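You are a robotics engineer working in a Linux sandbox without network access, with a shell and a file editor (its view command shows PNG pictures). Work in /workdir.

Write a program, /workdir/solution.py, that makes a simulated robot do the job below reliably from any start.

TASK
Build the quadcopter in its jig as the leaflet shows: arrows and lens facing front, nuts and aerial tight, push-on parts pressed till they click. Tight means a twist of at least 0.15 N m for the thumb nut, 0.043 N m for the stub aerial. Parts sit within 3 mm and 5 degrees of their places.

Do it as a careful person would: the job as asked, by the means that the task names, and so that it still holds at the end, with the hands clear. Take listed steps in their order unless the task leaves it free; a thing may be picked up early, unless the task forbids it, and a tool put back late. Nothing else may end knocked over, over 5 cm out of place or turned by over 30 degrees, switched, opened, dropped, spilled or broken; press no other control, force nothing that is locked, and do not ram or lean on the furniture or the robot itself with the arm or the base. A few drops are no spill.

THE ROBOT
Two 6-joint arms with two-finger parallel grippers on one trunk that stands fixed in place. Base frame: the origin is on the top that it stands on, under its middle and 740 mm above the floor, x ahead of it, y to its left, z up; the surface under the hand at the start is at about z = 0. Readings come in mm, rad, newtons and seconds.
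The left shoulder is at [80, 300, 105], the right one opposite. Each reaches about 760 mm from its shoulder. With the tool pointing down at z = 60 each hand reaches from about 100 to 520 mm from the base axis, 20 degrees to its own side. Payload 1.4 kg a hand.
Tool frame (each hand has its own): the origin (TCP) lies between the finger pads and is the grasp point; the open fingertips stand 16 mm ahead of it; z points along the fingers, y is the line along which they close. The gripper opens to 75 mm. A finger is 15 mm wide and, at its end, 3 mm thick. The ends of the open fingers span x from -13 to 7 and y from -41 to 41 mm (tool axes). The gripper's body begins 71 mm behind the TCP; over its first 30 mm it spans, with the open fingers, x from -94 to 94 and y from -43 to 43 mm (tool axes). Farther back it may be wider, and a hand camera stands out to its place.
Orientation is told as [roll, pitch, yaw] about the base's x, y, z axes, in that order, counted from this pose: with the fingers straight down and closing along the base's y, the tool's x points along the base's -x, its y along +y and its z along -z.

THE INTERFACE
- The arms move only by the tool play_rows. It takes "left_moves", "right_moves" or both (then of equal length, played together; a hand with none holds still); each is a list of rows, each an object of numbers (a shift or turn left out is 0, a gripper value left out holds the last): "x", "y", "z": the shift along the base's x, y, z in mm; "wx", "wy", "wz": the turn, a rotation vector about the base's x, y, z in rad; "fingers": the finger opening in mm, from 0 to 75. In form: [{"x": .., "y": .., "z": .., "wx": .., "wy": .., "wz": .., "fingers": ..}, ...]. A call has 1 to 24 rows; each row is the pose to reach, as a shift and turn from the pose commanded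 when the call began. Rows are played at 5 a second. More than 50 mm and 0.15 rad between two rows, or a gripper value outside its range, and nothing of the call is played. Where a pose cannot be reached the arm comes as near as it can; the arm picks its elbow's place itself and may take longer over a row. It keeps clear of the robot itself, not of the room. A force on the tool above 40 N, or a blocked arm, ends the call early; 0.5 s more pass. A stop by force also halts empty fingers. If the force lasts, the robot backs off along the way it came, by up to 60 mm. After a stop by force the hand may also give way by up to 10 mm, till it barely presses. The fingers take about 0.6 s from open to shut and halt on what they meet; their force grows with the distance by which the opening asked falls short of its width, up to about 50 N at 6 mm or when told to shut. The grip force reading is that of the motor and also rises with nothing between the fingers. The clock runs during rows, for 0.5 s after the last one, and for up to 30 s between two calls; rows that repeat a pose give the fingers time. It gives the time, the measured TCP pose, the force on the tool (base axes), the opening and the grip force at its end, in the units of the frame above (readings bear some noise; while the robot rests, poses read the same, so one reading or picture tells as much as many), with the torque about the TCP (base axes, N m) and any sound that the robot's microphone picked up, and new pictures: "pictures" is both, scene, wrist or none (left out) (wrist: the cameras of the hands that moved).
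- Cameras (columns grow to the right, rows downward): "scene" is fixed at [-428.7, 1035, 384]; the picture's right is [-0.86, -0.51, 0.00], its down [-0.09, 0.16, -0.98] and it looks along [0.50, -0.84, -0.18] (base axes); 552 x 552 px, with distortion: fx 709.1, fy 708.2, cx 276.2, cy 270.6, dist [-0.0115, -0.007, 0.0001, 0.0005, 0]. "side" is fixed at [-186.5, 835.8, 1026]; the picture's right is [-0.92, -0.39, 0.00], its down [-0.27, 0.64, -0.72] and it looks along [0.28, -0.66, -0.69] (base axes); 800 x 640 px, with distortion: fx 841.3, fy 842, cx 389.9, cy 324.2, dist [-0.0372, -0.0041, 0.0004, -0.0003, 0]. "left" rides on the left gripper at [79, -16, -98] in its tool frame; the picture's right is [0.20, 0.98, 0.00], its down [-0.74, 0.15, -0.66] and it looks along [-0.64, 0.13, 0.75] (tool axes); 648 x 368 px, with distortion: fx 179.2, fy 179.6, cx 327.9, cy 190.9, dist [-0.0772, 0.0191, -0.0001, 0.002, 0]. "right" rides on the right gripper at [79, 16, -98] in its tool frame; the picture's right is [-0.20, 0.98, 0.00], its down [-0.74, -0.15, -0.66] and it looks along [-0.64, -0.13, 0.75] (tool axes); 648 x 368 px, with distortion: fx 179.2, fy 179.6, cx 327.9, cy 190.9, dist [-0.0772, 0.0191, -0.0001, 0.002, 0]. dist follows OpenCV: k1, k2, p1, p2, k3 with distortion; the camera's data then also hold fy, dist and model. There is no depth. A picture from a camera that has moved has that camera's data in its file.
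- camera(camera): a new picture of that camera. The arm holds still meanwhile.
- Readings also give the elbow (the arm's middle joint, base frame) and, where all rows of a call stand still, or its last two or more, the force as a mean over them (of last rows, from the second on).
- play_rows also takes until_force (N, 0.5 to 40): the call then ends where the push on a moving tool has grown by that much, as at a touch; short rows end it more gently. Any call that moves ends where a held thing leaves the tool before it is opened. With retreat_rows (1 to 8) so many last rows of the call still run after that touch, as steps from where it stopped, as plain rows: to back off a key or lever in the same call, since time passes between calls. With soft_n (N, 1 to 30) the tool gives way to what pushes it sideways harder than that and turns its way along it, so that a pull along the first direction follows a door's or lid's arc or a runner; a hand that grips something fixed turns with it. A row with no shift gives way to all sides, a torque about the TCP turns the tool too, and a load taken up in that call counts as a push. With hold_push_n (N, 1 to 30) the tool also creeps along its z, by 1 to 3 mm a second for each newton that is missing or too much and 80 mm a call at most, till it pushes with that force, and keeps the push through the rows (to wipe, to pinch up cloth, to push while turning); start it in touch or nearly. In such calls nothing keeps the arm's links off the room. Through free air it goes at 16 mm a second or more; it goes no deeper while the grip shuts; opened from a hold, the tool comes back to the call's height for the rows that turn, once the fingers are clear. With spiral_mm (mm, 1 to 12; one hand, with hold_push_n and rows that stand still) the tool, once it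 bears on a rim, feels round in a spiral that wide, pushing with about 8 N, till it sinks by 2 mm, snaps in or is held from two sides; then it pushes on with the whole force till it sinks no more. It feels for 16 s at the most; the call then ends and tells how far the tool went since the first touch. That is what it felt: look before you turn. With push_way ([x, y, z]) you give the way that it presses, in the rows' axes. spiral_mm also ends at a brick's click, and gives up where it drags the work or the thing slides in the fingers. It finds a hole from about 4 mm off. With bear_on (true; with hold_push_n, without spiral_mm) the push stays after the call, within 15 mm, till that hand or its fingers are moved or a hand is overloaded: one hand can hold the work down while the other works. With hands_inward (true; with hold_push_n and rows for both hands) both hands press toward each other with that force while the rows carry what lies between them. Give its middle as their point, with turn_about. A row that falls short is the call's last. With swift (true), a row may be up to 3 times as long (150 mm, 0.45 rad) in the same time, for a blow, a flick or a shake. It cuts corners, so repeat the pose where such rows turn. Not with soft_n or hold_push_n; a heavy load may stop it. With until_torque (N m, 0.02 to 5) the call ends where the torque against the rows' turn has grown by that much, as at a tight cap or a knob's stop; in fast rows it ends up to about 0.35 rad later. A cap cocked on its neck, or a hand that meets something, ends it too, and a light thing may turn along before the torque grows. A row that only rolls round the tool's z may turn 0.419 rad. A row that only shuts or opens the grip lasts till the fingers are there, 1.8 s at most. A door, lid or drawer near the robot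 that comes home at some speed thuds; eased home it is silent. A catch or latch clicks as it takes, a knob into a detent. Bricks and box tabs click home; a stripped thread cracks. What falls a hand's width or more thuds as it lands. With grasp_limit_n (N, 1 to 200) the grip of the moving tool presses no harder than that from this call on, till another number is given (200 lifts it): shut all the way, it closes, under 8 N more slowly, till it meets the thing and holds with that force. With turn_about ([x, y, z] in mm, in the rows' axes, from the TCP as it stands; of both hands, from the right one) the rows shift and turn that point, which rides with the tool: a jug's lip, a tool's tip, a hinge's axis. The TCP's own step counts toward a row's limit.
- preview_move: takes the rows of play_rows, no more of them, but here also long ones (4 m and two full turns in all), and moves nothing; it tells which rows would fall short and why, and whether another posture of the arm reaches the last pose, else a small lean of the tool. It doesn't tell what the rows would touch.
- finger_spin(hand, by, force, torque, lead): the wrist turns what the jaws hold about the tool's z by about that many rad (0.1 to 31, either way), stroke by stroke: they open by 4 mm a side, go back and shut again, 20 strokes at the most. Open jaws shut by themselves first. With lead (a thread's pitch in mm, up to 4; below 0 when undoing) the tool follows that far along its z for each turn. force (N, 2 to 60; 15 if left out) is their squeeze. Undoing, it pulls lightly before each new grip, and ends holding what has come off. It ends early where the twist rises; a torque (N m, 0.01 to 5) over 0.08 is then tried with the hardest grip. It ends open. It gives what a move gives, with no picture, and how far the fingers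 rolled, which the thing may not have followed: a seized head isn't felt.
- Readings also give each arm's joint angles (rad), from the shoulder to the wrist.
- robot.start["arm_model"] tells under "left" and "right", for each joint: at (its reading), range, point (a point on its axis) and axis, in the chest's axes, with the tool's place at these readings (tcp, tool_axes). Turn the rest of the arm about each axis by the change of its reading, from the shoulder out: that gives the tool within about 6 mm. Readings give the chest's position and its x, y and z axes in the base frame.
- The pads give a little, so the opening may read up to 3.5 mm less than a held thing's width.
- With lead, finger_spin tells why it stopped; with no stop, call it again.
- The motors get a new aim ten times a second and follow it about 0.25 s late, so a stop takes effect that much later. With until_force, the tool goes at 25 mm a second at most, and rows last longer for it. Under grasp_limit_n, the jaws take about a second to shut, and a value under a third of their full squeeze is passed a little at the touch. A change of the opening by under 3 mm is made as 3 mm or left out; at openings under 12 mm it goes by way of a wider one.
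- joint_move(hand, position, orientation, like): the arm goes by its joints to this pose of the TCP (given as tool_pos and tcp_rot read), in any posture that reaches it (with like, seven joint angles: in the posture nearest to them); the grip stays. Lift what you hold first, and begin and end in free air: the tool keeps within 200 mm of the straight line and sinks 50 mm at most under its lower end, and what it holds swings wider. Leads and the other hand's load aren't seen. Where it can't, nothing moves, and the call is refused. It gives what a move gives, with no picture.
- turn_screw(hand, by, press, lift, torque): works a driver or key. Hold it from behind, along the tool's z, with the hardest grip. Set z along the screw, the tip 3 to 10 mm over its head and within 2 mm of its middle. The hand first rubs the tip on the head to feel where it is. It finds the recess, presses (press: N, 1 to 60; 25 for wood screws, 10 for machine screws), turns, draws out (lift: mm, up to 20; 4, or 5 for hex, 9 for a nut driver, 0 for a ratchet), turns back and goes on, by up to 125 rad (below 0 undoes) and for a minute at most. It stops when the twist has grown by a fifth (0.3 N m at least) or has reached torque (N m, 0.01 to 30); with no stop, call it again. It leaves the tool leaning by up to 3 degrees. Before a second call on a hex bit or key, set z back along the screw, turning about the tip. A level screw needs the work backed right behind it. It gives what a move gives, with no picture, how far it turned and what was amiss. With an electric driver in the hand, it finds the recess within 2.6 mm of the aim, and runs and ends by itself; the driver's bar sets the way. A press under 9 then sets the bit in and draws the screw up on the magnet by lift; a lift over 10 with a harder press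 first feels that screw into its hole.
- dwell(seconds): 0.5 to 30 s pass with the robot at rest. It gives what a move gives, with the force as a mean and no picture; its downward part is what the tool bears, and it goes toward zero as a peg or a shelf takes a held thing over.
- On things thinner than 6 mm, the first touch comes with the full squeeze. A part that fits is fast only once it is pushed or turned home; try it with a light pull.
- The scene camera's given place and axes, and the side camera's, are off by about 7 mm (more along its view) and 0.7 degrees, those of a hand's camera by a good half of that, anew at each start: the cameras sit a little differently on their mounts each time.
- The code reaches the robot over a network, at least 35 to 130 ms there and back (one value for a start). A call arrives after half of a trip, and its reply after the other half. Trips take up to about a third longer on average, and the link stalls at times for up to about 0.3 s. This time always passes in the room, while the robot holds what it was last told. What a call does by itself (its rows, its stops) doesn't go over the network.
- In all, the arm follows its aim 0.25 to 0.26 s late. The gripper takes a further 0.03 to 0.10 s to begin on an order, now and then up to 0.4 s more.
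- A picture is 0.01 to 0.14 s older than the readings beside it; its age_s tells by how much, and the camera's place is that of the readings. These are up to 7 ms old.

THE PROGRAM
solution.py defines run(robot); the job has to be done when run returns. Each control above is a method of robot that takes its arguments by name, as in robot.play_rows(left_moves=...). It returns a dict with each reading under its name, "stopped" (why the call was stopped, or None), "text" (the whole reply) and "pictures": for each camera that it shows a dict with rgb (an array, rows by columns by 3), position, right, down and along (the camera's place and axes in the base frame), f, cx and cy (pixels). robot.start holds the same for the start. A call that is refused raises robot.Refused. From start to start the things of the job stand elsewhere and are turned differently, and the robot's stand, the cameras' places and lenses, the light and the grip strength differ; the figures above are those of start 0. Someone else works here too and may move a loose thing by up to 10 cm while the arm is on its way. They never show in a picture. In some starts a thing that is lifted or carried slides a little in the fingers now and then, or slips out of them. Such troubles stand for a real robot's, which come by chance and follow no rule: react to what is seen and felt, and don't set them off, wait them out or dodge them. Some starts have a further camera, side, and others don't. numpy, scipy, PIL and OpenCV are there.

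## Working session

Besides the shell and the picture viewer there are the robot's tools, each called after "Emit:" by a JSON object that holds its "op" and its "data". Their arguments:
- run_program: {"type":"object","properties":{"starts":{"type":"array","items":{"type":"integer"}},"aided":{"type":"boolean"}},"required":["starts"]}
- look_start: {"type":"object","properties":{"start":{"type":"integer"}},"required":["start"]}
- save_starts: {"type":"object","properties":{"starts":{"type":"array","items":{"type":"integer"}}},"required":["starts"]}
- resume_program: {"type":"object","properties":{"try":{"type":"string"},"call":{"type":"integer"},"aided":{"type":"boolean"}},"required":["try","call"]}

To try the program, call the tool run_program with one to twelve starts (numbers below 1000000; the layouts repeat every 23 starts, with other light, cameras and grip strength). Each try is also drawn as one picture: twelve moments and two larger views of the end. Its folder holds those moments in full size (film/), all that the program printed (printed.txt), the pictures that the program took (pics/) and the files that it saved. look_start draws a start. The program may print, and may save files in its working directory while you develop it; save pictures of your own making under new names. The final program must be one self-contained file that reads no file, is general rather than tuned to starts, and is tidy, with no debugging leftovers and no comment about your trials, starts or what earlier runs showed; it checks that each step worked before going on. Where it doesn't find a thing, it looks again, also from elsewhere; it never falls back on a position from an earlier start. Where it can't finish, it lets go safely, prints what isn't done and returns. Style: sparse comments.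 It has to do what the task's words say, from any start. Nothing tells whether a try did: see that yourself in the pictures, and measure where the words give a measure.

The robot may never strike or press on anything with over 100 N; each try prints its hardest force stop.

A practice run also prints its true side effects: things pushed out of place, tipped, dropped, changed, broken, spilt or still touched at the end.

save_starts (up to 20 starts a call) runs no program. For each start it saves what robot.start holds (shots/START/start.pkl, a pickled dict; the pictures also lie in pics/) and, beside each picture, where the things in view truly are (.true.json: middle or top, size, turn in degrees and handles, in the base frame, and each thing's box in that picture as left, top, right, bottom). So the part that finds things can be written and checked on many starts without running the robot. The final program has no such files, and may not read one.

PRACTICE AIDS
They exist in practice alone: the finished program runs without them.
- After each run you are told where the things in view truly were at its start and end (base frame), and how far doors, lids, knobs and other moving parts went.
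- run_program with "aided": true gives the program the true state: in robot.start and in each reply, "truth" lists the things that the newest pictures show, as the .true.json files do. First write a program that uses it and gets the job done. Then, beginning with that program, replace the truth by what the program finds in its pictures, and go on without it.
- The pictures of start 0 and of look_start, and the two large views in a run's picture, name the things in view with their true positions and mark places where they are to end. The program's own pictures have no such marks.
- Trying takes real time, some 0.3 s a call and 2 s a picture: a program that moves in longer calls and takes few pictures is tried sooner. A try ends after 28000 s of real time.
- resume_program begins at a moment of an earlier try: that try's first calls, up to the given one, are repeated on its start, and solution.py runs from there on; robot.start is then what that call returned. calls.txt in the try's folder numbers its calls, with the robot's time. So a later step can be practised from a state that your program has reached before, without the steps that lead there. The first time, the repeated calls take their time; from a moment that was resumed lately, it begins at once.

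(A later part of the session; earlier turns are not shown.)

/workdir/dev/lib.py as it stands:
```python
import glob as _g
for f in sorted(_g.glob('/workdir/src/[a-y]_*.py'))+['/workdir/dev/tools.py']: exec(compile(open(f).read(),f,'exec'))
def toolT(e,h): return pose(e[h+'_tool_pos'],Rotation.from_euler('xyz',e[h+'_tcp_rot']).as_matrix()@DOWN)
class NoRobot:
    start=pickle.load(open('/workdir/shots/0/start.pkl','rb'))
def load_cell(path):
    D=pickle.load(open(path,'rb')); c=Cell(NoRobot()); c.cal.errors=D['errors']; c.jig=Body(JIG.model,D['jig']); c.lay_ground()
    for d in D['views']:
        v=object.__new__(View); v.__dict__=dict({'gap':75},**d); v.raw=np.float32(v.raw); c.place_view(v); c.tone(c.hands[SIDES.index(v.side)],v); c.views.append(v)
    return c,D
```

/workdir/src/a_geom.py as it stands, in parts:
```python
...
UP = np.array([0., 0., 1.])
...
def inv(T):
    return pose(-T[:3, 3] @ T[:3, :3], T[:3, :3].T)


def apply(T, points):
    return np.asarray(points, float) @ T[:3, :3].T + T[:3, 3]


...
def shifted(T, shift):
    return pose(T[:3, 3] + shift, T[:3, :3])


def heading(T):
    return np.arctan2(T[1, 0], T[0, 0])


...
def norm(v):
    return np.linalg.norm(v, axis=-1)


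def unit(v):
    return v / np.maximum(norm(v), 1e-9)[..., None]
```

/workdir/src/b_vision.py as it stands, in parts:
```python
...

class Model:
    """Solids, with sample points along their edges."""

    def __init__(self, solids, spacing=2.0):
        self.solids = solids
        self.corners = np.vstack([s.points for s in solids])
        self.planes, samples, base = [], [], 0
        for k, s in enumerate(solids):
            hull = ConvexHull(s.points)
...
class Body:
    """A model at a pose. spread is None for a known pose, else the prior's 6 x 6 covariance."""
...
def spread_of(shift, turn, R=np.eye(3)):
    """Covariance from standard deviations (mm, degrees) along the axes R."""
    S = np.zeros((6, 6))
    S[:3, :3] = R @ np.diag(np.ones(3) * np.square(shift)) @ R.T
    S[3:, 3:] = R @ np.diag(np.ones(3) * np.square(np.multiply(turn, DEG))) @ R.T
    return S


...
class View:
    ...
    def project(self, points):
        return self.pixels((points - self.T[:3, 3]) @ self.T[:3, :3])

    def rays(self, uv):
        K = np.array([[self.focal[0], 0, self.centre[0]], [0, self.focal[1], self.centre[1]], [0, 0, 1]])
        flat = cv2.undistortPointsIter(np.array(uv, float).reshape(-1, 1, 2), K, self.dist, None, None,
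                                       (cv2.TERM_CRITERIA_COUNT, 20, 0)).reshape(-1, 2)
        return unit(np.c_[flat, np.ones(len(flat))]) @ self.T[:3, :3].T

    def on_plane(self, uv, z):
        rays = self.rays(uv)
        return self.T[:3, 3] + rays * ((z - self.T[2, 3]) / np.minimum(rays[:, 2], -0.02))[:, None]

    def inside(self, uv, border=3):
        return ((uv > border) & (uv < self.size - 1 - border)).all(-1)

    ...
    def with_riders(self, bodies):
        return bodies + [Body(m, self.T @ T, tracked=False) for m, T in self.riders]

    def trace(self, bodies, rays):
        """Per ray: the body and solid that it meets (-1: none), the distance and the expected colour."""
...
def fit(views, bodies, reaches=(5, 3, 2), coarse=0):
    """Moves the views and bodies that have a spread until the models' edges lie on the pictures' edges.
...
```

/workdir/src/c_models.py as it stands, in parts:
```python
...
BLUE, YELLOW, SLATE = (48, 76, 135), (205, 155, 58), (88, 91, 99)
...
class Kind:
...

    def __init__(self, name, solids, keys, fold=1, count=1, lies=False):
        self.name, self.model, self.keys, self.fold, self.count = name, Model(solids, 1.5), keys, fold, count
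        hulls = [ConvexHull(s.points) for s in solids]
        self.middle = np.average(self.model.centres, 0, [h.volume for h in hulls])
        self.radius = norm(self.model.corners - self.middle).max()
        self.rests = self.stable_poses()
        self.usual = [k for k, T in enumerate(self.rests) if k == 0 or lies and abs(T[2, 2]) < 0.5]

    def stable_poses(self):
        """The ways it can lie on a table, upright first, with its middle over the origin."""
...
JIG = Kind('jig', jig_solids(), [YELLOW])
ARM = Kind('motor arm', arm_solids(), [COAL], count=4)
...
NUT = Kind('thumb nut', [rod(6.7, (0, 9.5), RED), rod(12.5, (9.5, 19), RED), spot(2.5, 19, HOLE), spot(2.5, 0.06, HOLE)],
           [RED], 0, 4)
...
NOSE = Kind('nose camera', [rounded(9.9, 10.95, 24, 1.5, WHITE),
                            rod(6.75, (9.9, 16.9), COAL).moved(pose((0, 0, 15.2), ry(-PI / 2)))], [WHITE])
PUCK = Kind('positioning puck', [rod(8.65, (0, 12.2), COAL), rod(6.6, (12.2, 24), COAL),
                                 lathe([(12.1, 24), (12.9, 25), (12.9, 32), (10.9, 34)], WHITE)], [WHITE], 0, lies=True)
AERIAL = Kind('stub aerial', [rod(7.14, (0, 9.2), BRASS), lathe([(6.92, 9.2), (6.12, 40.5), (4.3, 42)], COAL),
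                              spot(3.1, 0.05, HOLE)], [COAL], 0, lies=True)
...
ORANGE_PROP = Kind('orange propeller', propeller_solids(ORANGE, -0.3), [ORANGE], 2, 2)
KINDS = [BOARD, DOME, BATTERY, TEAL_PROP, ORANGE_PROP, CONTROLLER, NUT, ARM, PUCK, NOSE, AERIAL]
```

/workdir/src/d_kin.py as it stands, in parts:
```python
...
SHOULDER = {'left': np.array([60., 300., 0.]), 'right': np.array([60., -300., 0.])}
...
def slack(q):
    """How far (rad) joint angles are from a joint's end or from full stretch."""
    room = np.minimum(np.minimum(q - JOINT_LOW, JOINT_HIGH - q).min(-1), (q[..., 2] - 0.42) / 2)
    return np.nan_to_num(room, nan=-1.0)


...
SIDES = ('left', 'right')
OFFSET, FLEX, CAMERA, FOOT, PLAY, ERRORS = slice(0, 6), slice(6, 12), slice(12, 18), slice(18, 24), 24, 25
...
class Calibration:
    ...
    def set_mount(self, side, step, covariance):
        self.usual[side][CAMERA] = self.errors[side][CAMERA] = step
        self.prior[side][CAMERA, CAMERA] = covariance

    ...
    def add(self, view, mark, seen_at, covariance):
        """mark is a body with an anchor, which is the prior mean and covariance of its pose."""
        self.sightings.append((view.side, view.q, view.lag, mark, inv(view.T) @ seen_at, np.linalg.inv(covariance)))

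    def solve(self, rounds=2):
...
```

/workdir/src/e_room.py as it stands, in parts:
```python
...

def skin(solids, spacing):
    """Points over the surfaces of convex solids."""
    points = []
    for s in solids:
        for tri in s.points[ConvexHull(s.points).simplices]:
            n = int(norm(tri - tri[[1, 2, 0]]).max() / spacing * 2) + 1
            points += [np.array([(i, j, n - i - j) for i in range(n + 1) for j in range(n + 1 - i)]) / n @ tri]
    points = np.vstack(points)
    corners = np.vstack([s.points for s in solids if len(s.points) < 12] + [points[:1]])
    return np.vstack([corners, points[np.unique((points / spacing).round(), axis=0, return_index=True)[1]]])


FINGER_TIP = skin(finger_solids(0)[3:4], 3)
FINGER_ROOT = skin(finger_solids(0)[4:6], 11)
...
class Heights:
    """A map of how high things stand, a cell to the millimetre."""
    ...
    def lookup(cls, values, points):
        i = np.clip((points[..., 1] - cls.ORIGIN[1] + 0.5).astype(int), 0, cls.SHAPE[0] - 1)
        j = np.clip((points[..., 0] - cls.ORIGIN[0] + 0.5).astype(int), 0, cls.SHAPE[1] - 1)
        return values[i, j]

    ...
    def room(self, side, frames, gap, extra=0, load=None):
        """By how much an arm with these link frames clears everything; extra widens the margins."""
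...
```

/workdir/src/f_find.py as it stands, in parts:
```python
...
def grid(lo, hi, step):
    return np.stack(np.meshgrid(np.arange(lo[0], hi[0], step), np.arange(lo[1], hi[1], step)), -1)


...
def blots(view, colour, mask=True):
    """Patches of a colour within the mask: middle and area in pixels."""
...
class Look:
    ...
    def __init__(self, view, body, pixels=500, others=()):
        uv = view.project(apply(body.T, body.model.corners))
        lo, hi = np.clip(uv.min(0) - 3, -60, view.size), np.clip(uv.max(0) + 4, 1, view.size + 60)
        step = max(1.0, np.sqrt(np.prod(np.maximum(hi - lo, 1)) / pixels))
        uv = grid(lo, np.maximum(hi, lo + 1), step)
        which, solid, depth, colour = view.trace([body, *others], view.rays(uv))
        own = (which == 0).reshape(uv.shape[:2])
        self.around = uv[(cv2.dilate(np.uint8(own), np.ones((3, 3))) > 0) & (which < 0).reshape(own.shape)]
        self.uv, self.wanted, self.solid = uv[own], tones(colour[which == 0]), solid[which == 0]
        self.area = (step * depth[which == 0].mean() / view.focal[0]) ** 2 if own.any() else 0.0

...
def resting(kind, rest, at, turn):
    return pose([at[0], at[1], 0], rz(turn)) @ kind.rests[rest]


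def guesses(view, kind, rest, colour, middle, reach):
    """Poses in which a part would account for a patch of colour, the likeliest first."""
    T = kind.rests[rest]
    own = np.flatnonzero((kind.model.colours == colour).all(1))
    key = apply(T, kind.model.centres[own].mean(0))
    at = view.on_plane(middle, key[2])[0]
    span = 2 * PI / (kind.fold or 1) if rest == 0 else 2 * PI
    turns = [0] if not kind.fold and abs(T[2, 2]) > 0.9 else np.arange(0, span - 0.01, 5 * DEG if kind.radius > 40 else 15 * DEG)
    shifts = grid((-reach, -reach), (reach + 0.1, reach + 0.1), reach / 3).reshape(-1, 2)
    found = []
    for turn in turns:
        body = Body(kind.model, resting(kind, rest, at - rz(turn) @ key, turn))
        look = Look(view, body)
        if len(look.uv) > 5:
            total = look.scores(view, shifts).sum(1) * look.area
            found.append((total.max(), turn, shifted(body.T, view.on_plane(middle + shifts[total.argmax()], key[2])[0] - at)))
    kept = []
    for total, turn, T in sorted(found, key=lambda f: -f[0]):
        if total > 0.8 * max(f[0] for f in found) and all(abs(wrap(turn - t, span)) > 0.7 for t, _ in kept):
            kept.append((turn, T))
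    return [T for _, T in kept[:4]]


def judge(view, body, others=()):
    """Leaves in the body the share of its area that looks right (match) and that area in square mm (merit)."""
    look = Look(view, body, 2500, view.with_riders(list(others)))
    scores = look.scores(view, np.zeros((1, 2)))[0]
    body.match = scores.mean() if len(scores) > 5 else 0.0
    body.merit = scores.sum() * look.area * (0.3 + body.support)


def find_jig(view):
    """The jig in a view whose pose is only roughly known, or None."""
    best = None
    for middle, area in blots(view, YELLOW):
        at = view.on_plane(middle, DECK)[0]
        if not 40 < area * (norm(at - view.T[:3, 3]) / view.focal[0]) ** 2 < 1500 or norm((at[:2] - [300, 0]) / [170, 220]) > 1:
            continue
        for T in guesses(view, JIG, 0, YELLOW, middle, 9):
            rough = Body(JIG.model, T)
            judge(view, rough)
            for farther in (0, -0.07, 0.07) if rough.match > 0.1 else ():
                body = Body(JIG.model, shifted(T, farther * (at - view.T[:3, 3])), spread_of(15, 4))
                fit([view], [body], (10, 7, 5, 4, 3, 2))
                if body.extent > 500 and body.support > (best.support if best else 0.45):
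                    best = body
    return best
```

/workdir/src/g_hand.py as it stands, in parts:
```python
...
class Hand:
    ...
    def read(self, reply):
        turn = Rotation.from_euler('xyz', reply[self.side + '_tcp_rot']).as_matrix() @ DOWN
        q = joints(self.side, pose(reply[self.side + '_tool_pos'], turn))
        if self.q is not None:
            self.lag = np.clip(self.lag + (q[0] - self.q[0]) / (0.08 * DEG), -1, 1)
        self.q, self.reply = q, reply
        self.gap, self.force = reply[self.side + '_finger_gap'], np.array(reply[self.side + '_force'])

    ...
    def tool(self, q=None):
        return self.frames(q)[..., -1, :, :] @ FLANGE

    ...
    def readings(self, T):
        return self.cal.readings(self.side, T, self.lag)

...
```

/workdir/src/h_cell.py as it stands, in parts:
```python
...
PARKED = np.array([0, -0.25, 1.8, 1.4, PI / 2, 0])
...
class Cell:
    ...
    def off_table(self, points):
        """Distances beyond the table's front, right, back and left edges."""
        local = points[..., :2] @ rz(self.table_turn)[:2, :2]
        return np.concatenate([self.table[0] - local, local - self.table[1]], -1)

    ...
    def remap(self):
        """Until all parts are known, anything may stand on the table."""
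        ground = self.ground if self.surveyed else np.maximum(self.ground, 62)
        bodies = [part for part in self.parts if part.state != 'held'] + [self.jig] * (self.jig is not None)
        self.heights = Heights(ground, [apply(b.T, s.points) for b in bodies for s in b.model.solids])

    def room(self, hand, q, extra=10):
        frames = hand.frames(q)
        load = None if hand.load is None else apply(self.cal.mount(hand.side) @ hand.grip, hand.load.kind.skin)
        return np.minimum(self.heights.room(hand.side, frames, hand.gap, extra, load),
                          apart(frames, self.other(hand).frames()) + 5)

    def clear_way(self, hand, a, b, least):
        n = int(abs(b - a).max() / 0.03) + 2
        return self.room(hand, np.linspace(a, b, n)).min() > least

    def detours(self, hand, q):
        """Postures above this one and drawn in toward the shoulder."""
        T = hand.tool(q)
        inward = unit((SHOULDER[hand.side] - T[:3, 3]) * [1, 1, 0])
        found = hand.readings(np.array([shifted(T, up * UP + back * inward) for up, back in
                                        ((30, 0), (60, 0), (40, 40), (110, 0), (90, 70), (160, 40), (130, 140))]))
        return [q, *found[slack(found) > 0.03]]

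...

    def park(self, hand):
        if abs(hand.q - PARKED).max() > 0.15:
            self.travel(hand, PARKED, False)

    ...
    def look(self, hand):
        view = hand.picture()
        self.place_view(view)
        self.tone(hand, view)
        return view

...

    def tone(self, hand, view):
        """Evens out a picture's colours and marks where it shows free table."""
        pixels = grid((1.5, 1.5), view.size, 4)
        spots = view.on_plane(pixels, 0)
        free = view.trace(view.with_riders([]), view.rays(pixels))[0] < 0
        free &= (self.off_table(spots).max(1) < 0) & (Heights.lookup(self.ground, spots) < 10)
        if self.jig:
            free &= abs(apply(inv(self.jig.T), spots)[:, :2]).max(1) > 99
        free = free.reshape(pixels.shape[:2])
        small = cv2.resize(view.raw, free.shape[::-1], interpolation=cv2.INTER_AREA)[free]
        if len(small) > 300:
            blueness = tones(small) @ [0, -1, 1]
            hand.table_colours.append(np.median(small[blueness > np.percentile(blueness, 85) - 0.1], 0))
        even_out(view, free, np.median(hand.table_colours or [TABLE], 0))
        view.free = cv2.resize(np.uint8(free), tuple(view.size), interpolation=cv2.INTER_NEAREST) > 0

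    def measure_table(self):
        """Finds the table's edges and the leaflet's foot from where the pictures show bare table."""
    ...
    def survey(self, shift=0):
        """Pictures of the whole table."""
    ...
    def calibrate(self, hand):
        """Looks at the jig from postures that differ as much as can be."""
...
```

```bash
cd /workdir && python - <<'EOF'
s=open('/workdir/src/c_models.py').read()
s=s.replace('''    def __init__(self, name, solids, keys, fold=1, count=1, lies=False):
        self.name, self.model, self.keys, self.fold, self.count = name, Model(solids, 1.5), keys, fold, count
''','''    def __init__(self, name, solids, key, fold=1, count=1, lies=False):
        self.name, self.model, self.key, self.fold, self.count = name, Model(solids, 1.5), key, fold, count
''')
s=s.replace('''        self.radius = norm(''','''        keyed = (self.model.colours == key).all(1)
        self.key_middle = self.model.centres[keyed].mean(0)
        self.key_area = sum(h.area / 4 for h, k in zip(hulls, keyed) if k)
        self.radius = norm(''')
import re
for c in ('YELLOW','COAL','GREEN','RED','BLUE','WHITE','TEAL','ORANGE'): s=s.replace('[%s]'%c,c)
open('/workdir/src/c_models.py','w').write(s)
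s=open('/workdir/src/f_find.py').read()
s=s.replace('def guesses(view, kind, rest, colour, middle, reach):','def guesses(view, kind, rest, middle, reach):')
s=s.replace('''    own = np.flatnonzero((kind.model.colours == colour).all(1))
    key = apply(T, kind.model.centres[own].mean(0))
''','''    key = apply(T, kind.key_middle)
''').replace("guesses(view, JIG, 0, YELLOW, middle, 9)","guesses(view, JIG, 0, middle, 9)")
a=s.index('def judge(')
s=s[:a]+'''class Part(Body):
    """state is loose, held or fitted; rest tells in which of its kind's ways a loose part lies."""

    def __init__(self, kind, T, rest=0):
        super().__init__(kind.model, T)
        self.kind, self.rest, self.state = kind, rest, 'loose'

    def middle(self):
        return apply(self.T, self.kind.middle)


def backdrop(bodies, around, within=170):
    return [Body(b.model, b.T, tracked=False) for b in bodies if norm(b.T[:3, 3] - around) < within]


def refit(view, part, others, shift=4, coarse=0):
    """A loose part as this view has it, judged."""
    seen = Part(part.kind, part.T, part.rest)
    seen.spread = spread_of((shift, shift, 0.02), (0.02, 0.02, 8))
    others = backdrop(others, part.T[:3, 3])
    fit([view], [seen, *others], (4, 2.5, 1.5), coarse)
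    judge(view, seen, others)
    return seen


def explain(view, middle, area, kinds, others, any_rest=False):
    """The part that best accounts for a patch of colour, or None."""
    found = []
    for kind in kinds:
        scale = view.focal[0] / norm(view.on_plane(middle, 10)[0] - view.T[:3, 3])
        if 0.2 < area / scale ** 2 / kind.key_area < 4.5:
            for rest in range(len(kind.rests)) if any_rest else kind.usual:
                found += [refit(view, Part(kind, T, rest), others)
                          for T in guesses(view, kind, rest, middle, max(3, 0.3 * scale * kind.radius))]
    return max(found, key=lambda part: part.merit, default=None)


'''+s[a:]
s=s.replace('''    body.merit =''','''    body.shown = len(scores) and view.inside(look.uv, 0).mean() * len(scores) / look.whole
    body.merit =''')
s=s.replace('''        own = (which == 0).reshape(uv.shape[:2])
        self.around = uv[(cv2.dilate(np.uint8(own), np.ones((3, 3))) > 0) & (which < 0).reshape(own.shape)]
''','''        own = (which == 0).reshape(uv.shape[:2])
        self.whole = (view.trace([body], view.rays(uv))[0] == 0).sum() if others else own.sum()
''')
open('/workdir/src/f_find.py','w').write(s)
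EOF
cat >> dev/lib.py <<'EOF'
def truth(s):
    th={}
    for f in glob.glob(f'/workdir/shots/{s%23}/pics/*.true.json'):
        for x in json.load(open(f))['things']: th[(x['name'],tuple(x['centre']))]=x
    return list(th.values())
def load_measured(path):
    c,D=load_cell(path); c.measure_table()
    for v in c.views: c.tone(c.hands[SIDES.index(v.side)],v)
    return c,D
EOF
cat > /tmp/a.py <<'EOF'
exec(open('dev/lib.py').read())
for s in map(int,sys.argv[1:]):
    c,D=load_measured(f'runs/011_start{s}/log.pkl'); TR=truth(s); t0=time.time(); found=[]
    for colour in dict.fromkeys(k.key for k in KINDS):
        kinds=[k for k in KINDS if k.key==colour]
        seeds=[(norm(v.on_plane(m,10)[0]-v.T[:3,3]),i,m,a) for i,v in enumerate(c.views) for m,a in blots(v,colour,v.free)]
        tried=[]; n=0
        for d,i,m,a in sorted(seeds,key=lambda x:x[0]):
            v=c.views[i]; at=v.on_plane(m,10)[0]
            if d>480 or (v.trace([c.jig]+found,v.rays(m+grid((-2,-2),(3,3),2).reshape(-1,2)))[0]>=0).any() or sum(norm(at-t)<20 for t in tried)>=2: continue
            p=explain(v,m,a,kinds,[c.jig]+found)
            if p is None: continue
            tried.append(at); n+=1
            near=min(TR,key=lambda x:norm(np.array(x['centre'][:2])-p.middle()[:2])); dd=norm(np.array(near['centre'][:2])-p.middle()[:2])
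            ok=p.match>0.35 and p.support>0.4
            if ok or dd<30: print('+' if ok else '-',p.kind.name[:8],p.rest,'d%d'%d,p.middle()[:2].round(),'m%.2f s%.2f sh%.1f'%(p.match,p.support,p.shown),near['name'][:8] if dd<40 else '?',round(dd) if dd<40 else '')
            if ok: found.append(p)
        print('   ',len(seeds),n,'%.1f'%(time.time()-t0))
EOF
python /tmp/a.py 0 1
```

```text
+ power bo 0 d258 [ 100. -136.] m0.40 s0.64 sh1.0 power bo 9
    19 1 1.2
+ battery 0 d252 [482. 200.] m0.43 s0.77 sh1.0 small ba 7
+ dome cov 0 d252 [ 240. -216.] m0.69 s0.92 sh0.9 dome cov 6
- battery 0 d266 [446.  41.] m0.01 s0.03 sh0.6 motor ar 10
    60 3 2.2
+ teal pro 0 d251 [ 273. -510.] m0.49 s0.81 sh1.0 ? 
- teal pro 0 d263 [ 482. -330.] m0.04 s0.11 sh0.5 teal pro 22
+ teal pro 0 d288 [ 467. -350.] m0.36 s0.72 sh0.7 teal pro 5
    28 3 3.1
+ orange p 0 d232 [ 415. -441.] m0.51 s0.85 sh1.0 ? 
+ orange p 0 d260 [ 218. -415.] m0.55 s0.96 sh1.0 ? 
    26 2 4.0
+ flight c 0 d241 [ 545. -389.] m0.53 s0.76 sh1.0 flight c 3
    7 1 4.7
+ thumb nu 0 d262 [286. 271.] m0.38 s0.87 sh1.0 thumb nu 10
+ thumb nu 0 d267 [231. 269.] m0.73 s0.94 sh1.0 thumb nu 7
- thumb nu 0 d271 [241. 210.] m0.02 s0.64 sh1.0 thumb nu 9
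+ thumb nu 0 d281 [244. 212.] m0.70 s0.90 sh1.0 thumb nu 7
+ thumb nu 0 d305 [335. 157.] m0.38 s0.88 sh1.0 thumb nu 7
    53 5 5.5
- stub aer 1 d230 [ 420. -233.] m0.53 s0.28 sh1.0 position 5
- stub aer 1 d238 [ 261. -204.] m-0.14 s0.10 sh0.4 dome cov 19
+ motor ar 0 d239 [385. 209.] m0.36 s0.60 sh1.0 motor ar 24
- motor ar 0 d243 [139.   6.] m0.28 s0.65 sh1.0 motor ar 28
+ motor ar 0 d246 [428.  53.] m0.43 s0.76 sh1.0 motor ar 26
- stub aer 1 d248 [ 414. -243.] m0.38 s0.29 sh1.0 position 9
+ stub aer 1 d259 [355. 323.] m0.55 s0.94 sh1.0 stub aer 10
- stub aer 1 d285 [156. 116.] m0.04 s0.08 sh1.0 nose cam 5
- stub aer 1 d288 [ 410. -239.] m0.40 s0.32 sh0.5 position 11
- motor ar 0 d290 [277. 113.] m0.34 s0.74 sh1.0 motor ar 27
- stub aer 1 d323 [154. 116.] m0.15 s0.15 sh1.0 nose cam 6
+ motor ar 0 d324 [140.   6.] m0.35 s0.79 sh1.0 motor ar 26
- stub aer 0 d389 [284. 125.] m0.06 s0.29 sh1.0 motor ar 24
    269 38 14.9
+ position 1 d246 [ 419. -234.] m0.69 s0.78 sh1.0 position 5
+ nose cam 0 d277 [150. 114.] m0.68 s0.55 sh0.8 nose cam 10
- position 1 d455 [275. 111.] m0.02 s0.20 sh1.0 motor ar 29
- position 1 d462 [274. 109.] m0.10 s0.30 sh1.0 motor ar 30
    433 43 20.7
- power bo 0 d218 [ 331. -103.] m0.06 s0.06 sh0.5 power bo 3
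- power bo 0 d244 [ 305. -105.] m0.06 s0.15 sh1.0 power bo 28
- power bo 0 d251 [ 316. -116.] m0.19 s0.19 sh1.0 power bo 20
+ power bo 0 d288 [ 317. -106.] m0.54 s0.65 sh1.0 power bo 16
    23 4 1.7
+ battery 0 d253 [101. 395.] m0.60 s0.87 sh1.0 small ba 16
+ dome cov 0 d279 [ 603. -252.] m0.60 s0.86 sh1.0 dome cov 18
- battery 0 d374 [212. -30.] m0.02 s0.22 sh0.5 motor ar 30
    57 3 2.6
+ teal pro 0 d239 [122. -89.] m0.71 s0.86 sh1.0 teal pro 20
+ teal pro 0 d408 [ 492. -213.] m0.57 s0.80 sh1.0 ? 
    27 4 3.5
+ orange p 0 d245 [ 455. -324.] m0.42 s0.93 sh1.0 ? 
+ orange p 0 d254 [ 291. -376.] m0.73 s0.95 sh1.0 ? 
    17 2 4.2
+ flight c 0 d269 [ 214. -263.] m0.36 s0.87 sh1.0 flight c 18
    14 1 4.9
+ thumb nu 0 d257 [442. 443.] m0.69 s0.84 sh1.0 thumb nu 15
+ thumb nu 0 d259 [322. 453.] m0.49 s0.86 sh1.0 thumb nu 15
+ thumb nu 0 d262 [220. 356.] m0.58 s0.83 sh1.0 thumb nu 15
+ thumb nu 0 d307 [167. 487.] m0.62 s0.84 sh1.0 thumb nu 14
    49 4 5.6
- motor ar 0 d228 [385. 216.] m0.21 s0.80 sh0.6 motor ar 5
+ motor ar 0 d246 [386. 215.] m0.42 s0.77 sh0.8 motor ar 7
- stub aer 1 d259 [ 283. -229.] m0.53 s0.33 sh1.0 position 19
- motor ar 0 d269 [212. -29.] m0.32 s0.65 sh1.0 motor ar 29
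- stub aer 1 d270 [ 288. -229.] m0.43 s0.22 sh1.0 position 14
- stub aer 1 d460 [623. 361.] m0.04 s0.42 sh0.4 nose cam 15
    241 24 12.7
+ nose cam 0 d237 [597. 366.] m0.67 s0.78 sh1.0 nose cam 13
+ position 1 d267 [ 279. -228.] m0.70 s0.74 sh1.0 position 23
    463 32 17.9
```

```bash
cd /workdir && python - <<'EOF'
s=open('/workdir/src/h_cell.py').read()
s+='''
    # ------------------------------------------------------------ finding the parts

    def standing(self, but=None):
        return [self.jig] + [part for part in self.parts if part.state != 'held' and part is not but]

    def missing(self, kind):
        return kind.count - sum(part.kind is kind for part in self.parts)

    def second_looks(self, part, views):
        """The part as the nearest views that take it in have it."""
        near = [(norm(part.middle() - view.T[:3, 3]), k) for k, view in enumerate(views)
                if view.inside(view.project(part.middle()), 12)]
        looks = []
        for distance, k in sorted(near):
            if distance < 430 and len(looks) < 4:
                seen = refit(views[k], part, self.standing(part), 6, 4)
                looks += [(views[k], seen)] * int(seen.shown > 0.75)
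        return looks

    def find_parts(self, views, any_rest=False):
        """Adds the parts that are missing, as far as the views show them."""
        for key in dict.fromkeys(kind.key for kind in KINDS):
            kinds = [kind for kind in KINDS if kind.key == key]
            if not any(map(self.missing, kinds)):
                continue
            seeds = [(norm(view.on_plane(middle, 10)[0] - view.T[:3, 3]), view, middle, area)
                     for view in views for middle, area in blots(view, key, view.free)]
            tried = []
            for distance, view, middle, area in sorted(seeds, key=lambda seed: seed[0]):
                at = view.on_plane(middle, 10)[0]
                patch = view.rays(middle + grid((-2, -2), (3, 3), 2))
                if distance > 480 or not any(map(self.missing, kinds)):
                    break
                if sum(norm(at - t) < 15 for t in tried) > 3 or (view.trace(self.standing(), patch)[0] >= 0).any():
                    continue
                part = explain(view, middle, area, kinds, self.standing(), any_rest)
                tried += [at] * (part is not None)
                if part and self.missing(part.kind) and part.looks_right():
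                    looks = [(v, seen) for v, seen in self.second_looks(part, views) if v is not view]
                    if not looks or np.mean([seen.looks_right() for _, seen in looks]) > 0.3:
                        part.looks = [(view, copy.copy(part))] + looks
                        self.parts.append(part)
'''
open('/workdir/src/h_cell.py','w').write(s)
s=open('/workdir/src/f_find.py').read()
s=s.replace('''        return apply(self.T, self.kind.middle)
''','''        return apply(self.T, self.kind.middle)

    def looks_right(self):
        return self.shown > 0.5 and self.match > 0.1 and self.support > 0.45 and self.support + self.match > 0.85
''')
open('/workdir/src/f_find.py','w').write(s)
s=open('/workdir/src/c_models.py').read()
s=s.replace("CONTROLLER, NUT, ARM, PUCK, NOSE, AERIAL]","CONTROLLER, NUT, PUCK, NOSE, ARM, AERIAL]")
open('/workdir/src/c_models.py','w').write(s)
EOF
cat > /tmp/a.py <<'EOF'
exec(open('dev/lib.py').read())
for s in map(int,sys.argv[1:]):
    c,D=load_measured(f'runs/011_start{s}/log.pkl'); TR=truth(s); t0=time.time()
    c.find_parts(c.views)
    def cen(p): return apply(p.T,(p.model.corners.min(0)+p.model.corners.max(0))/2)[:2]
    d=[min(((np.array(x['centre'][:2])-cen(p)) for x in TR),key=norm) for p in c.parts]; off=np.median(d,0); bad=[]
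    for x in TR:
        p=min(c.parts,key=lambda p:norm(cen(p)+off-x['centre'][:2])); e=norm(cen(p)+off-x['centre'][:2])
        if e>6 or p.kind.name.split()[-1] not in x['name'] or (p.rest>0)!=(x['tilt']>30): bad.append((x['name'],x['centre'],p.kind.name,round(e)))
    print(s,'%.0fs'%(time.time()-t0),'off',off.round(),'missing',[k.name for k in KINDS if c.missing(k)],bad)
    pickle.dump([(p.kind.name,p.rest,p.T,[(c.views.index(v),q.T,q.support,q.match) for v,q in p.looks]) for p in c.parts],open(f'/tmp/parts{s}.pkl','wb'))
EOF
(python /tmp/a.py 0 1 2 3 > /tmp/o1 2>&1 & python /tmp/a.py 4 5 6 7 > /tmp/o2 2>&1; wait; cat /tmp/o1 /tmp/o2)
cat > /tmp/b.py <<'EOF'
exec(open('dev/lib.py').read())
A={}
for s in range(8):
    for n,r,T,L in pickle.load(open(f'/tmp/parts{s}.pkl','rb')): A.setdefault((n,r),[]).extend([(l[2],l[3]) for l in L])
for k in A: a=np.array(A[k]); print(k,len(a),np.percentile(a[:,0],[5,25,50]),np.percentile(a[:,1],[5,25,50]))
EOF
python /tmp/b.py
```

```text
0 12s off [ 8. -0.] missing [] []
1 15s off [15. -1.] missing ['stub aerial'] [('dome cover', [620.0, -245.0, 20.0], 'dome cover', 8), ('stub aerial', [428.0, 509.0, 21.0], 'thumb nut', 73), ('positioning puck', [302.0, -226.0, 12.0], 'positioning puck', 7)]
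2 11s off [-1. -2.] missing [] []
3 17s off [10. -3.] missing [] []
4 21s off [-3.  5.] missing ['stub aerial'] [('dome cover', [380.0, -388.0, 20.0], 'dome cover', 6), ('stub aerial', [371.0, 454.0, 21.0], 'thumb nut', 65), ('teal propeller', [280.0, -431.0, 9.0], 'teal propeller', 8)]
5 13s off [13. -0.] missing [] []
6 10s off [-11.  -1.] missing [] []
7 12s off [ 2. -2.] missing [] []
('power board', 0) 32 [0.56 0.6  0.64] [0.17 0.4  0.51]
('battery', 0) 30 [0.78 0.85 0.88] [0.52 0.57 0.61]
('dome cover', 0) 24 [0.81 0.84 0.88] [0.65 0.7  0.74]
('teal propeller', 0) 56 [0.65 0.73 0.79] [0.33 0.43 0.54]
('orange propeller', 0) 52 [0.83 0.89 0.93] [0.27 0.39 0.5 ]
('flight controller', 0) 27 [0.76 0.83 0.86] [0.22 0.33 0.51]
('thumb nut', 0) 110 [0.73 0.84 0.88] [0.17 0.51 0.6 ]
('positioning puck', 1) 33 [0.51 0.61 0.69] [0.51 0.63 0.67]
('nose camera', 0) 22 [0.55 0.63 0.68] [0.47 0.62 0.67]
('motor arm', 0) 121 [0.59 0.65 0.71] [0.24 0.3  0.34]
('stub aerial', 1) 14 [0.82 0.89 0.92] [0.33 0.5  0.54]
('stub aerial', 0) 2 [0.84 0.86 0.88] [0.56 0.58 0.6 ]
```

```bash
cd /workdir && python - <<'EOF'
s=open('/workdir/src/h_cell.py').read()
a=s.index('    def tone(self'); b=s.index('        small = cv2.resize(view.raw, free.shape')
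s=s[:a]+'''    def on_table(self, spots):
        return (self.off_table(spots).max(-1) < 3) & (Heights.lookup(self.ground, spots) < 10)

    def tone(self, hand, view):
        """Evens out a picture's colours and marks where loose parts could show."""
        pixels = grid((1.5, 1.5), view.size, 4)
        shape, spots = pixels.shape[:2], view.on_plane(pixels, 0)
        unhidden = view.trace(view.with_riders([]), view.rays(pixels))[0] < 0
        free = unhidden & self.on_table(spots)
        likely = free | unhidden & self.on_table(view.on_plane(pixels, 30))
        view.free = cv2.resize(np.uint8(likely.reshape(shape)), tuple(view.size), interpolation=cv2.INTER_NEAREST) > 0
        if self.jig:
            free &= abs(apply(inv(self.jig.T), spots)[:, :2]).max(1) > 99
        free = free.reshape(shape)
'''+s[b:]
s=s.replace('''        view.free = cv2.resize(np.uint8(free), tuple(view.size), interpolation=cv2.INTER_NEAREST) > 0
''','')
s=s.replace("if part and self.missing(part.kind) and part.looks_right():","if part and self.missing(part.kind) and part.looks_right() and self.on_table(part.middle()):")
s=s.replace('''                        part.looks = [(view, copy.copy(part))] + looks
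                        self.parts.append(part)
''','''                        self.parts.append(part)
                        self.learn_from(part, [(view, part)] + looks)

    def learn_from(self, part, looks):
        """Uses the lines of sight to a loose part to learn the arms' errors away from the jig."""
        part.mark = Body(part.model, part.T)
        part.mark.anchor = part.T, spread_of((50, 50, 0.2), (0.1, 0.1, 40))
        for view, seen in looks:
            if seen.looks_right():
                ray = unit(seen.T[:3, 3] - view.T[:3, 3])
                doubt = spread_of(0.9, 20)
                doubt[:3, :3] += 12 ** 2 * np.outer(ray, ray)
                self.cal.add(view, part.mark, seen.T, doubt)

    def take_stock(self):
        """Learns the arms' errors, the table and the parts."""
        for hand in self.hands:
            self.park(hand)
        for hand in self.hands:
            self.calibrate(hand)
            self.park(hand)
            self.views.append(self.look(hand))
        for shift in (0, 115, -50):
            self.measure_table()
            self.views += self.survey(shift)
            self.measure_table()
            for view in self.views:
                self.tone(self.hands[SIDES.index(view.side)], view)
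            self.find_parts(self.views, any_rest=shift < 0)
            self.cal.solve(3)
            for part in self.parts:
                part.T = resting(part.kind, part.rest, part.mark.T[:2, 3] + (part.middle() - part.T[:3, 3])[:2],
                                 heading(part.T @ inv(part.kind.rests[part.rest])))
            if not any(map(self.missing, KINDS)):
                break
        self.jig.anchor = self.jig.T, spread_of(0.01, 0.01)
        self.surveyed, self.views = True, []
        self.remap()
''')
a=s.index('    def clear_way('); b=s.index('    def detours(')
s=s[:a]+'''    def clear_way(self, hand, a, b, extra=10, least=6):
        return self.room(hand, np.linspace(a, b, int(abs(b - a).max() / 0.025) + 3), extra).min() > least

'''+s[b:]
a=s.index('    def detours('); b=s.index('    def park(')
s=s[:a]+'''    def ways_out(self, hand, q):
        """This posture, and those above it or nearer the shoulder to which the way from it is clear."""
        T = hand.tool(q)
        inward = unit((SHOULDER[hand.side] - T[:3, 3]) * [1, 1, 0])
        steps = (20, 0), (45, 0), (30, 25), (55, 45), (100, 0), (90, 70), (160, 40), (130, 140)
        found = hand.readings(np.array([shifted(T, up * UP + back * inward) for up, back in steps]))
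        least = min(4, self.room(hand, q, 2) - 1)
        return [q] + [way for way in found[slack(found) > 0.02] if self.clear_way(hand, q, way, 2, least)]

    def route(self, hand, q):
        starts, ends = self.ways_out(hand, hand.q), self.ways_out(hand, q)
        pairs = sorted(itertools.product(range(len(starts)), range(len(ends))), key=sum)
        for via in ([], [PARKED]):
            for i, j in pairs:
                way = [starts[i], *via, ends[j]]
                if all(self.clear_way(hand, a, b) for a, b in zip(way, way[1:])):
                    return way[i == 0:] + [q] * (j > 0)
        return None

'''+s[b:]
s=s.replace("hand.load.kind.skin","hand.load.kind.skin")
open('/workdir/src/h_cell.py','w').write(s)

s=open('/workdir/src/e_room.py').read()
a=s.index('def skin('); b=s.index('FINGER_TIP =')
sk=s[a:b]; open('/workdir/src/e_room.py','w').write(s[:a]+s[b:])
s=open('/workdir/src/b_vision.py').read()
s=s.replace('class Model:',sk+'class Model:'); open('/workdir/src/b_vision.py','w').write(s)
s=open('/workdir/src/c_models.py').read()
s=s.replace("        self.rests = self.stable_poses()","        self.skin = skin(solids, 7)\n        self.rests = self.stable_poses()")
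open('/workdir/src/c_models.py','w').write(s)
EOF
cat > /tmp/a.py <<'EOF'
exec(open('dev/lib.py').read())
for s in map(int,sys.argv[1:]):
    c,D=load_measured(f'runs/011_start{s}/log.pkl'); TR=truth(s); t0=time.time()
    c.jig.anchor=c.jig.T,spread_of((100,100,.01),(.01,.01,30))
    for h in SIDES: c.cal.set_mount(h,c.cal.errors[h][CAMERA].copy(),spread_of(0.3,0.15))
    for v in c.views[:17]:
        b=Body(JIG.model,c.jig.T,spread_of(8,3)); fit([v],[b],(4,3,2))
        if b.support>0.55 and b.extent>450 and norm(v.T[:3,3]-b.T[:3,3])<340: c.cal.add(v,c.jig,b.T,4*b.doubt+spread_of(.35,.1))
    c.find_parts(c.views); c.cal.solve(3)
    for part in c.parts:
        part.T = resting(part.kind, part.rest, part.mark.T[:2, 3] + (part.middle() - part.T[:3, 3])[:2], heading(part.T @ inv(part.kind.rests[part.rest])))
    def cen(p): return apply(p.T,(p.model.corners.min(0)+p.model.corners.max(0))/2)[:2]
    P=np.array([cen(min(c.parts,key=lambda p:norm(cen(p)-x['centre'][:2]))) for x in TR]); Q=np.array([x['centre'][:2] for x in TR])
    M=cv2.estimateAffinePartial2D(P,Q,method=cv2.LMEDS)[0]; e=norm(P@M[:,:2].T+M[:,2]-Q)
    chi=np.array([m[3] for m in c.cal.misfit])
    print(s,'%.0fs'%(time.time()-t0),'missing',[k.name for k in KINDS if c.missing(k)],'scale %.4f'%norm(M[0,:2]),'err',np.sort(e)[[8,-2,-1]],'chi',np.percentile(chi,[50,90,100]))
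    pickle.dump(dict(parts=[(p.kind.name,p.rest,p.T) for p in c.parts],errors=c.cal.errors,jig=c.jig.T,table=(c.table,c.table_turn,c.leaflet)),open(f'/workdir/dev/layout{s}.pkl','wb'))
EOF
(python /tmp/a.py 0 1 2 3 > /tmp/o1 2>&1 & python /tmp/a.py 4 5 6 7 > /tmp/o2 2>&1; wait; cat /tmp/o1 /tmp/o2); python - <<'EOF'
exec(open('/workdir/dev/lib.py').read())
for k in KINDS: print(k.name,len(k.skin),[T[2,:3].round(2).tolist() for T in k.rests])
EOF
```

```text
0 14s missing [] scale 0.9965 err [0.47 0.75 0.84] chi [0.41 1.1  2.28]
1 19s missing [] scale 0.9954 err [0.44 1.01 1.3 ] chi [ 0.51  2.52 21.17]
2 13s missing [] scale 0.9968 err [0.62 0.97 1.11] chi [0.29 1.84 7.  ]
3 23s missing [] scale 0.9950 err [0.71 1.18 1.55] chi [0.3  1.34 4.71]
4 25s missing ['nose camera'] scale 0.9953 err [  0.41   0.86 135.4 ] chi [0.33 1.14 3.49]
5 16s missing [] scale 0.9952 err [0.58 0.77 0.82] chi [0.53 1.86 8.17]
6 14s missing [] scale 0.9970 err [0.56 0.8  0.88] chi [0.23 1.26 9.84]
7 16s missing [] scale 0.9958 err [0.35 0.76 0.97] chi [0.44 1.18 3.94]
power board 299 [[0.0, 0.0, 1.0], [-0.35, 0.0, -0.94], [0.37, 0.0, -0.93]]
dome cover 263 [[0.0, 0.0, 1.0], [-0.0, 0.0, -1.0], [1.0, 0.0, 0.0]]
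battery 192 [[0.0, 0.0, 1.0], [-0.0, 0.0, -1.0], [-1.0, 0.0, 0.0], [-0.0, 1.0, -0.0]]
teal propeller 76 [[0.0, 0.0, 1.0], [-0.01, 0.99, -0.14], [-0.1, 0.6, -0.79], [-0.0, 0.0, -1.0]]
orange propeller 76 [[0.0, 0.0, 1.0], [0.01, 0.99, -0.14], [-0.1, 0.6, -0.79], [-0.0, 0.0, -1.0]]
flight controller 73 [[0.0, 0.0, 1.0], [0.04, 0.0, -1.0], [-1.0, 0.0, 0.0], [-0.0, 1.0, -0.0], [-0.0, -1.0, -0.0], [1.0, 0.0, 0.0]]
thumb nut 68 [[0.0, 0.0, 1.0], [-0.0, 0.0, -1.0], [0.85, 0.0, 0.52]]
positioning puck 85 [[0.0, 0.0, 1.0], [0.99, 0.0, 0.17], [-0.0, 0.0, -1.0], [0.71, 0.0, -0.71]]
nose camera 64 [[0.0, 0.0, 1.0], [-0.0, -1.0, -0.0], [-0.0, 1.0, -0.0], [-1.0, 0.0, 0.0], [-0.0, 0.0, -1.0], [0.73, 0.0, 0.68], [1.0, 0.0, 0.0]]
motor arm 171 [[0.0, 0.0, 1.0], [0.05, 1.0, -0.05], [0.05, -1.0, -0.05], [0.15, 0.66, -0.74], [0.15, -0.66, -0.74], [0.26, 0.0, -0.97]]
stub aerial 60 [[0.0, 0.0, 1.0], [1.0, 0.0, -0.03], [-0.0, 0.0, -1.0]]
```

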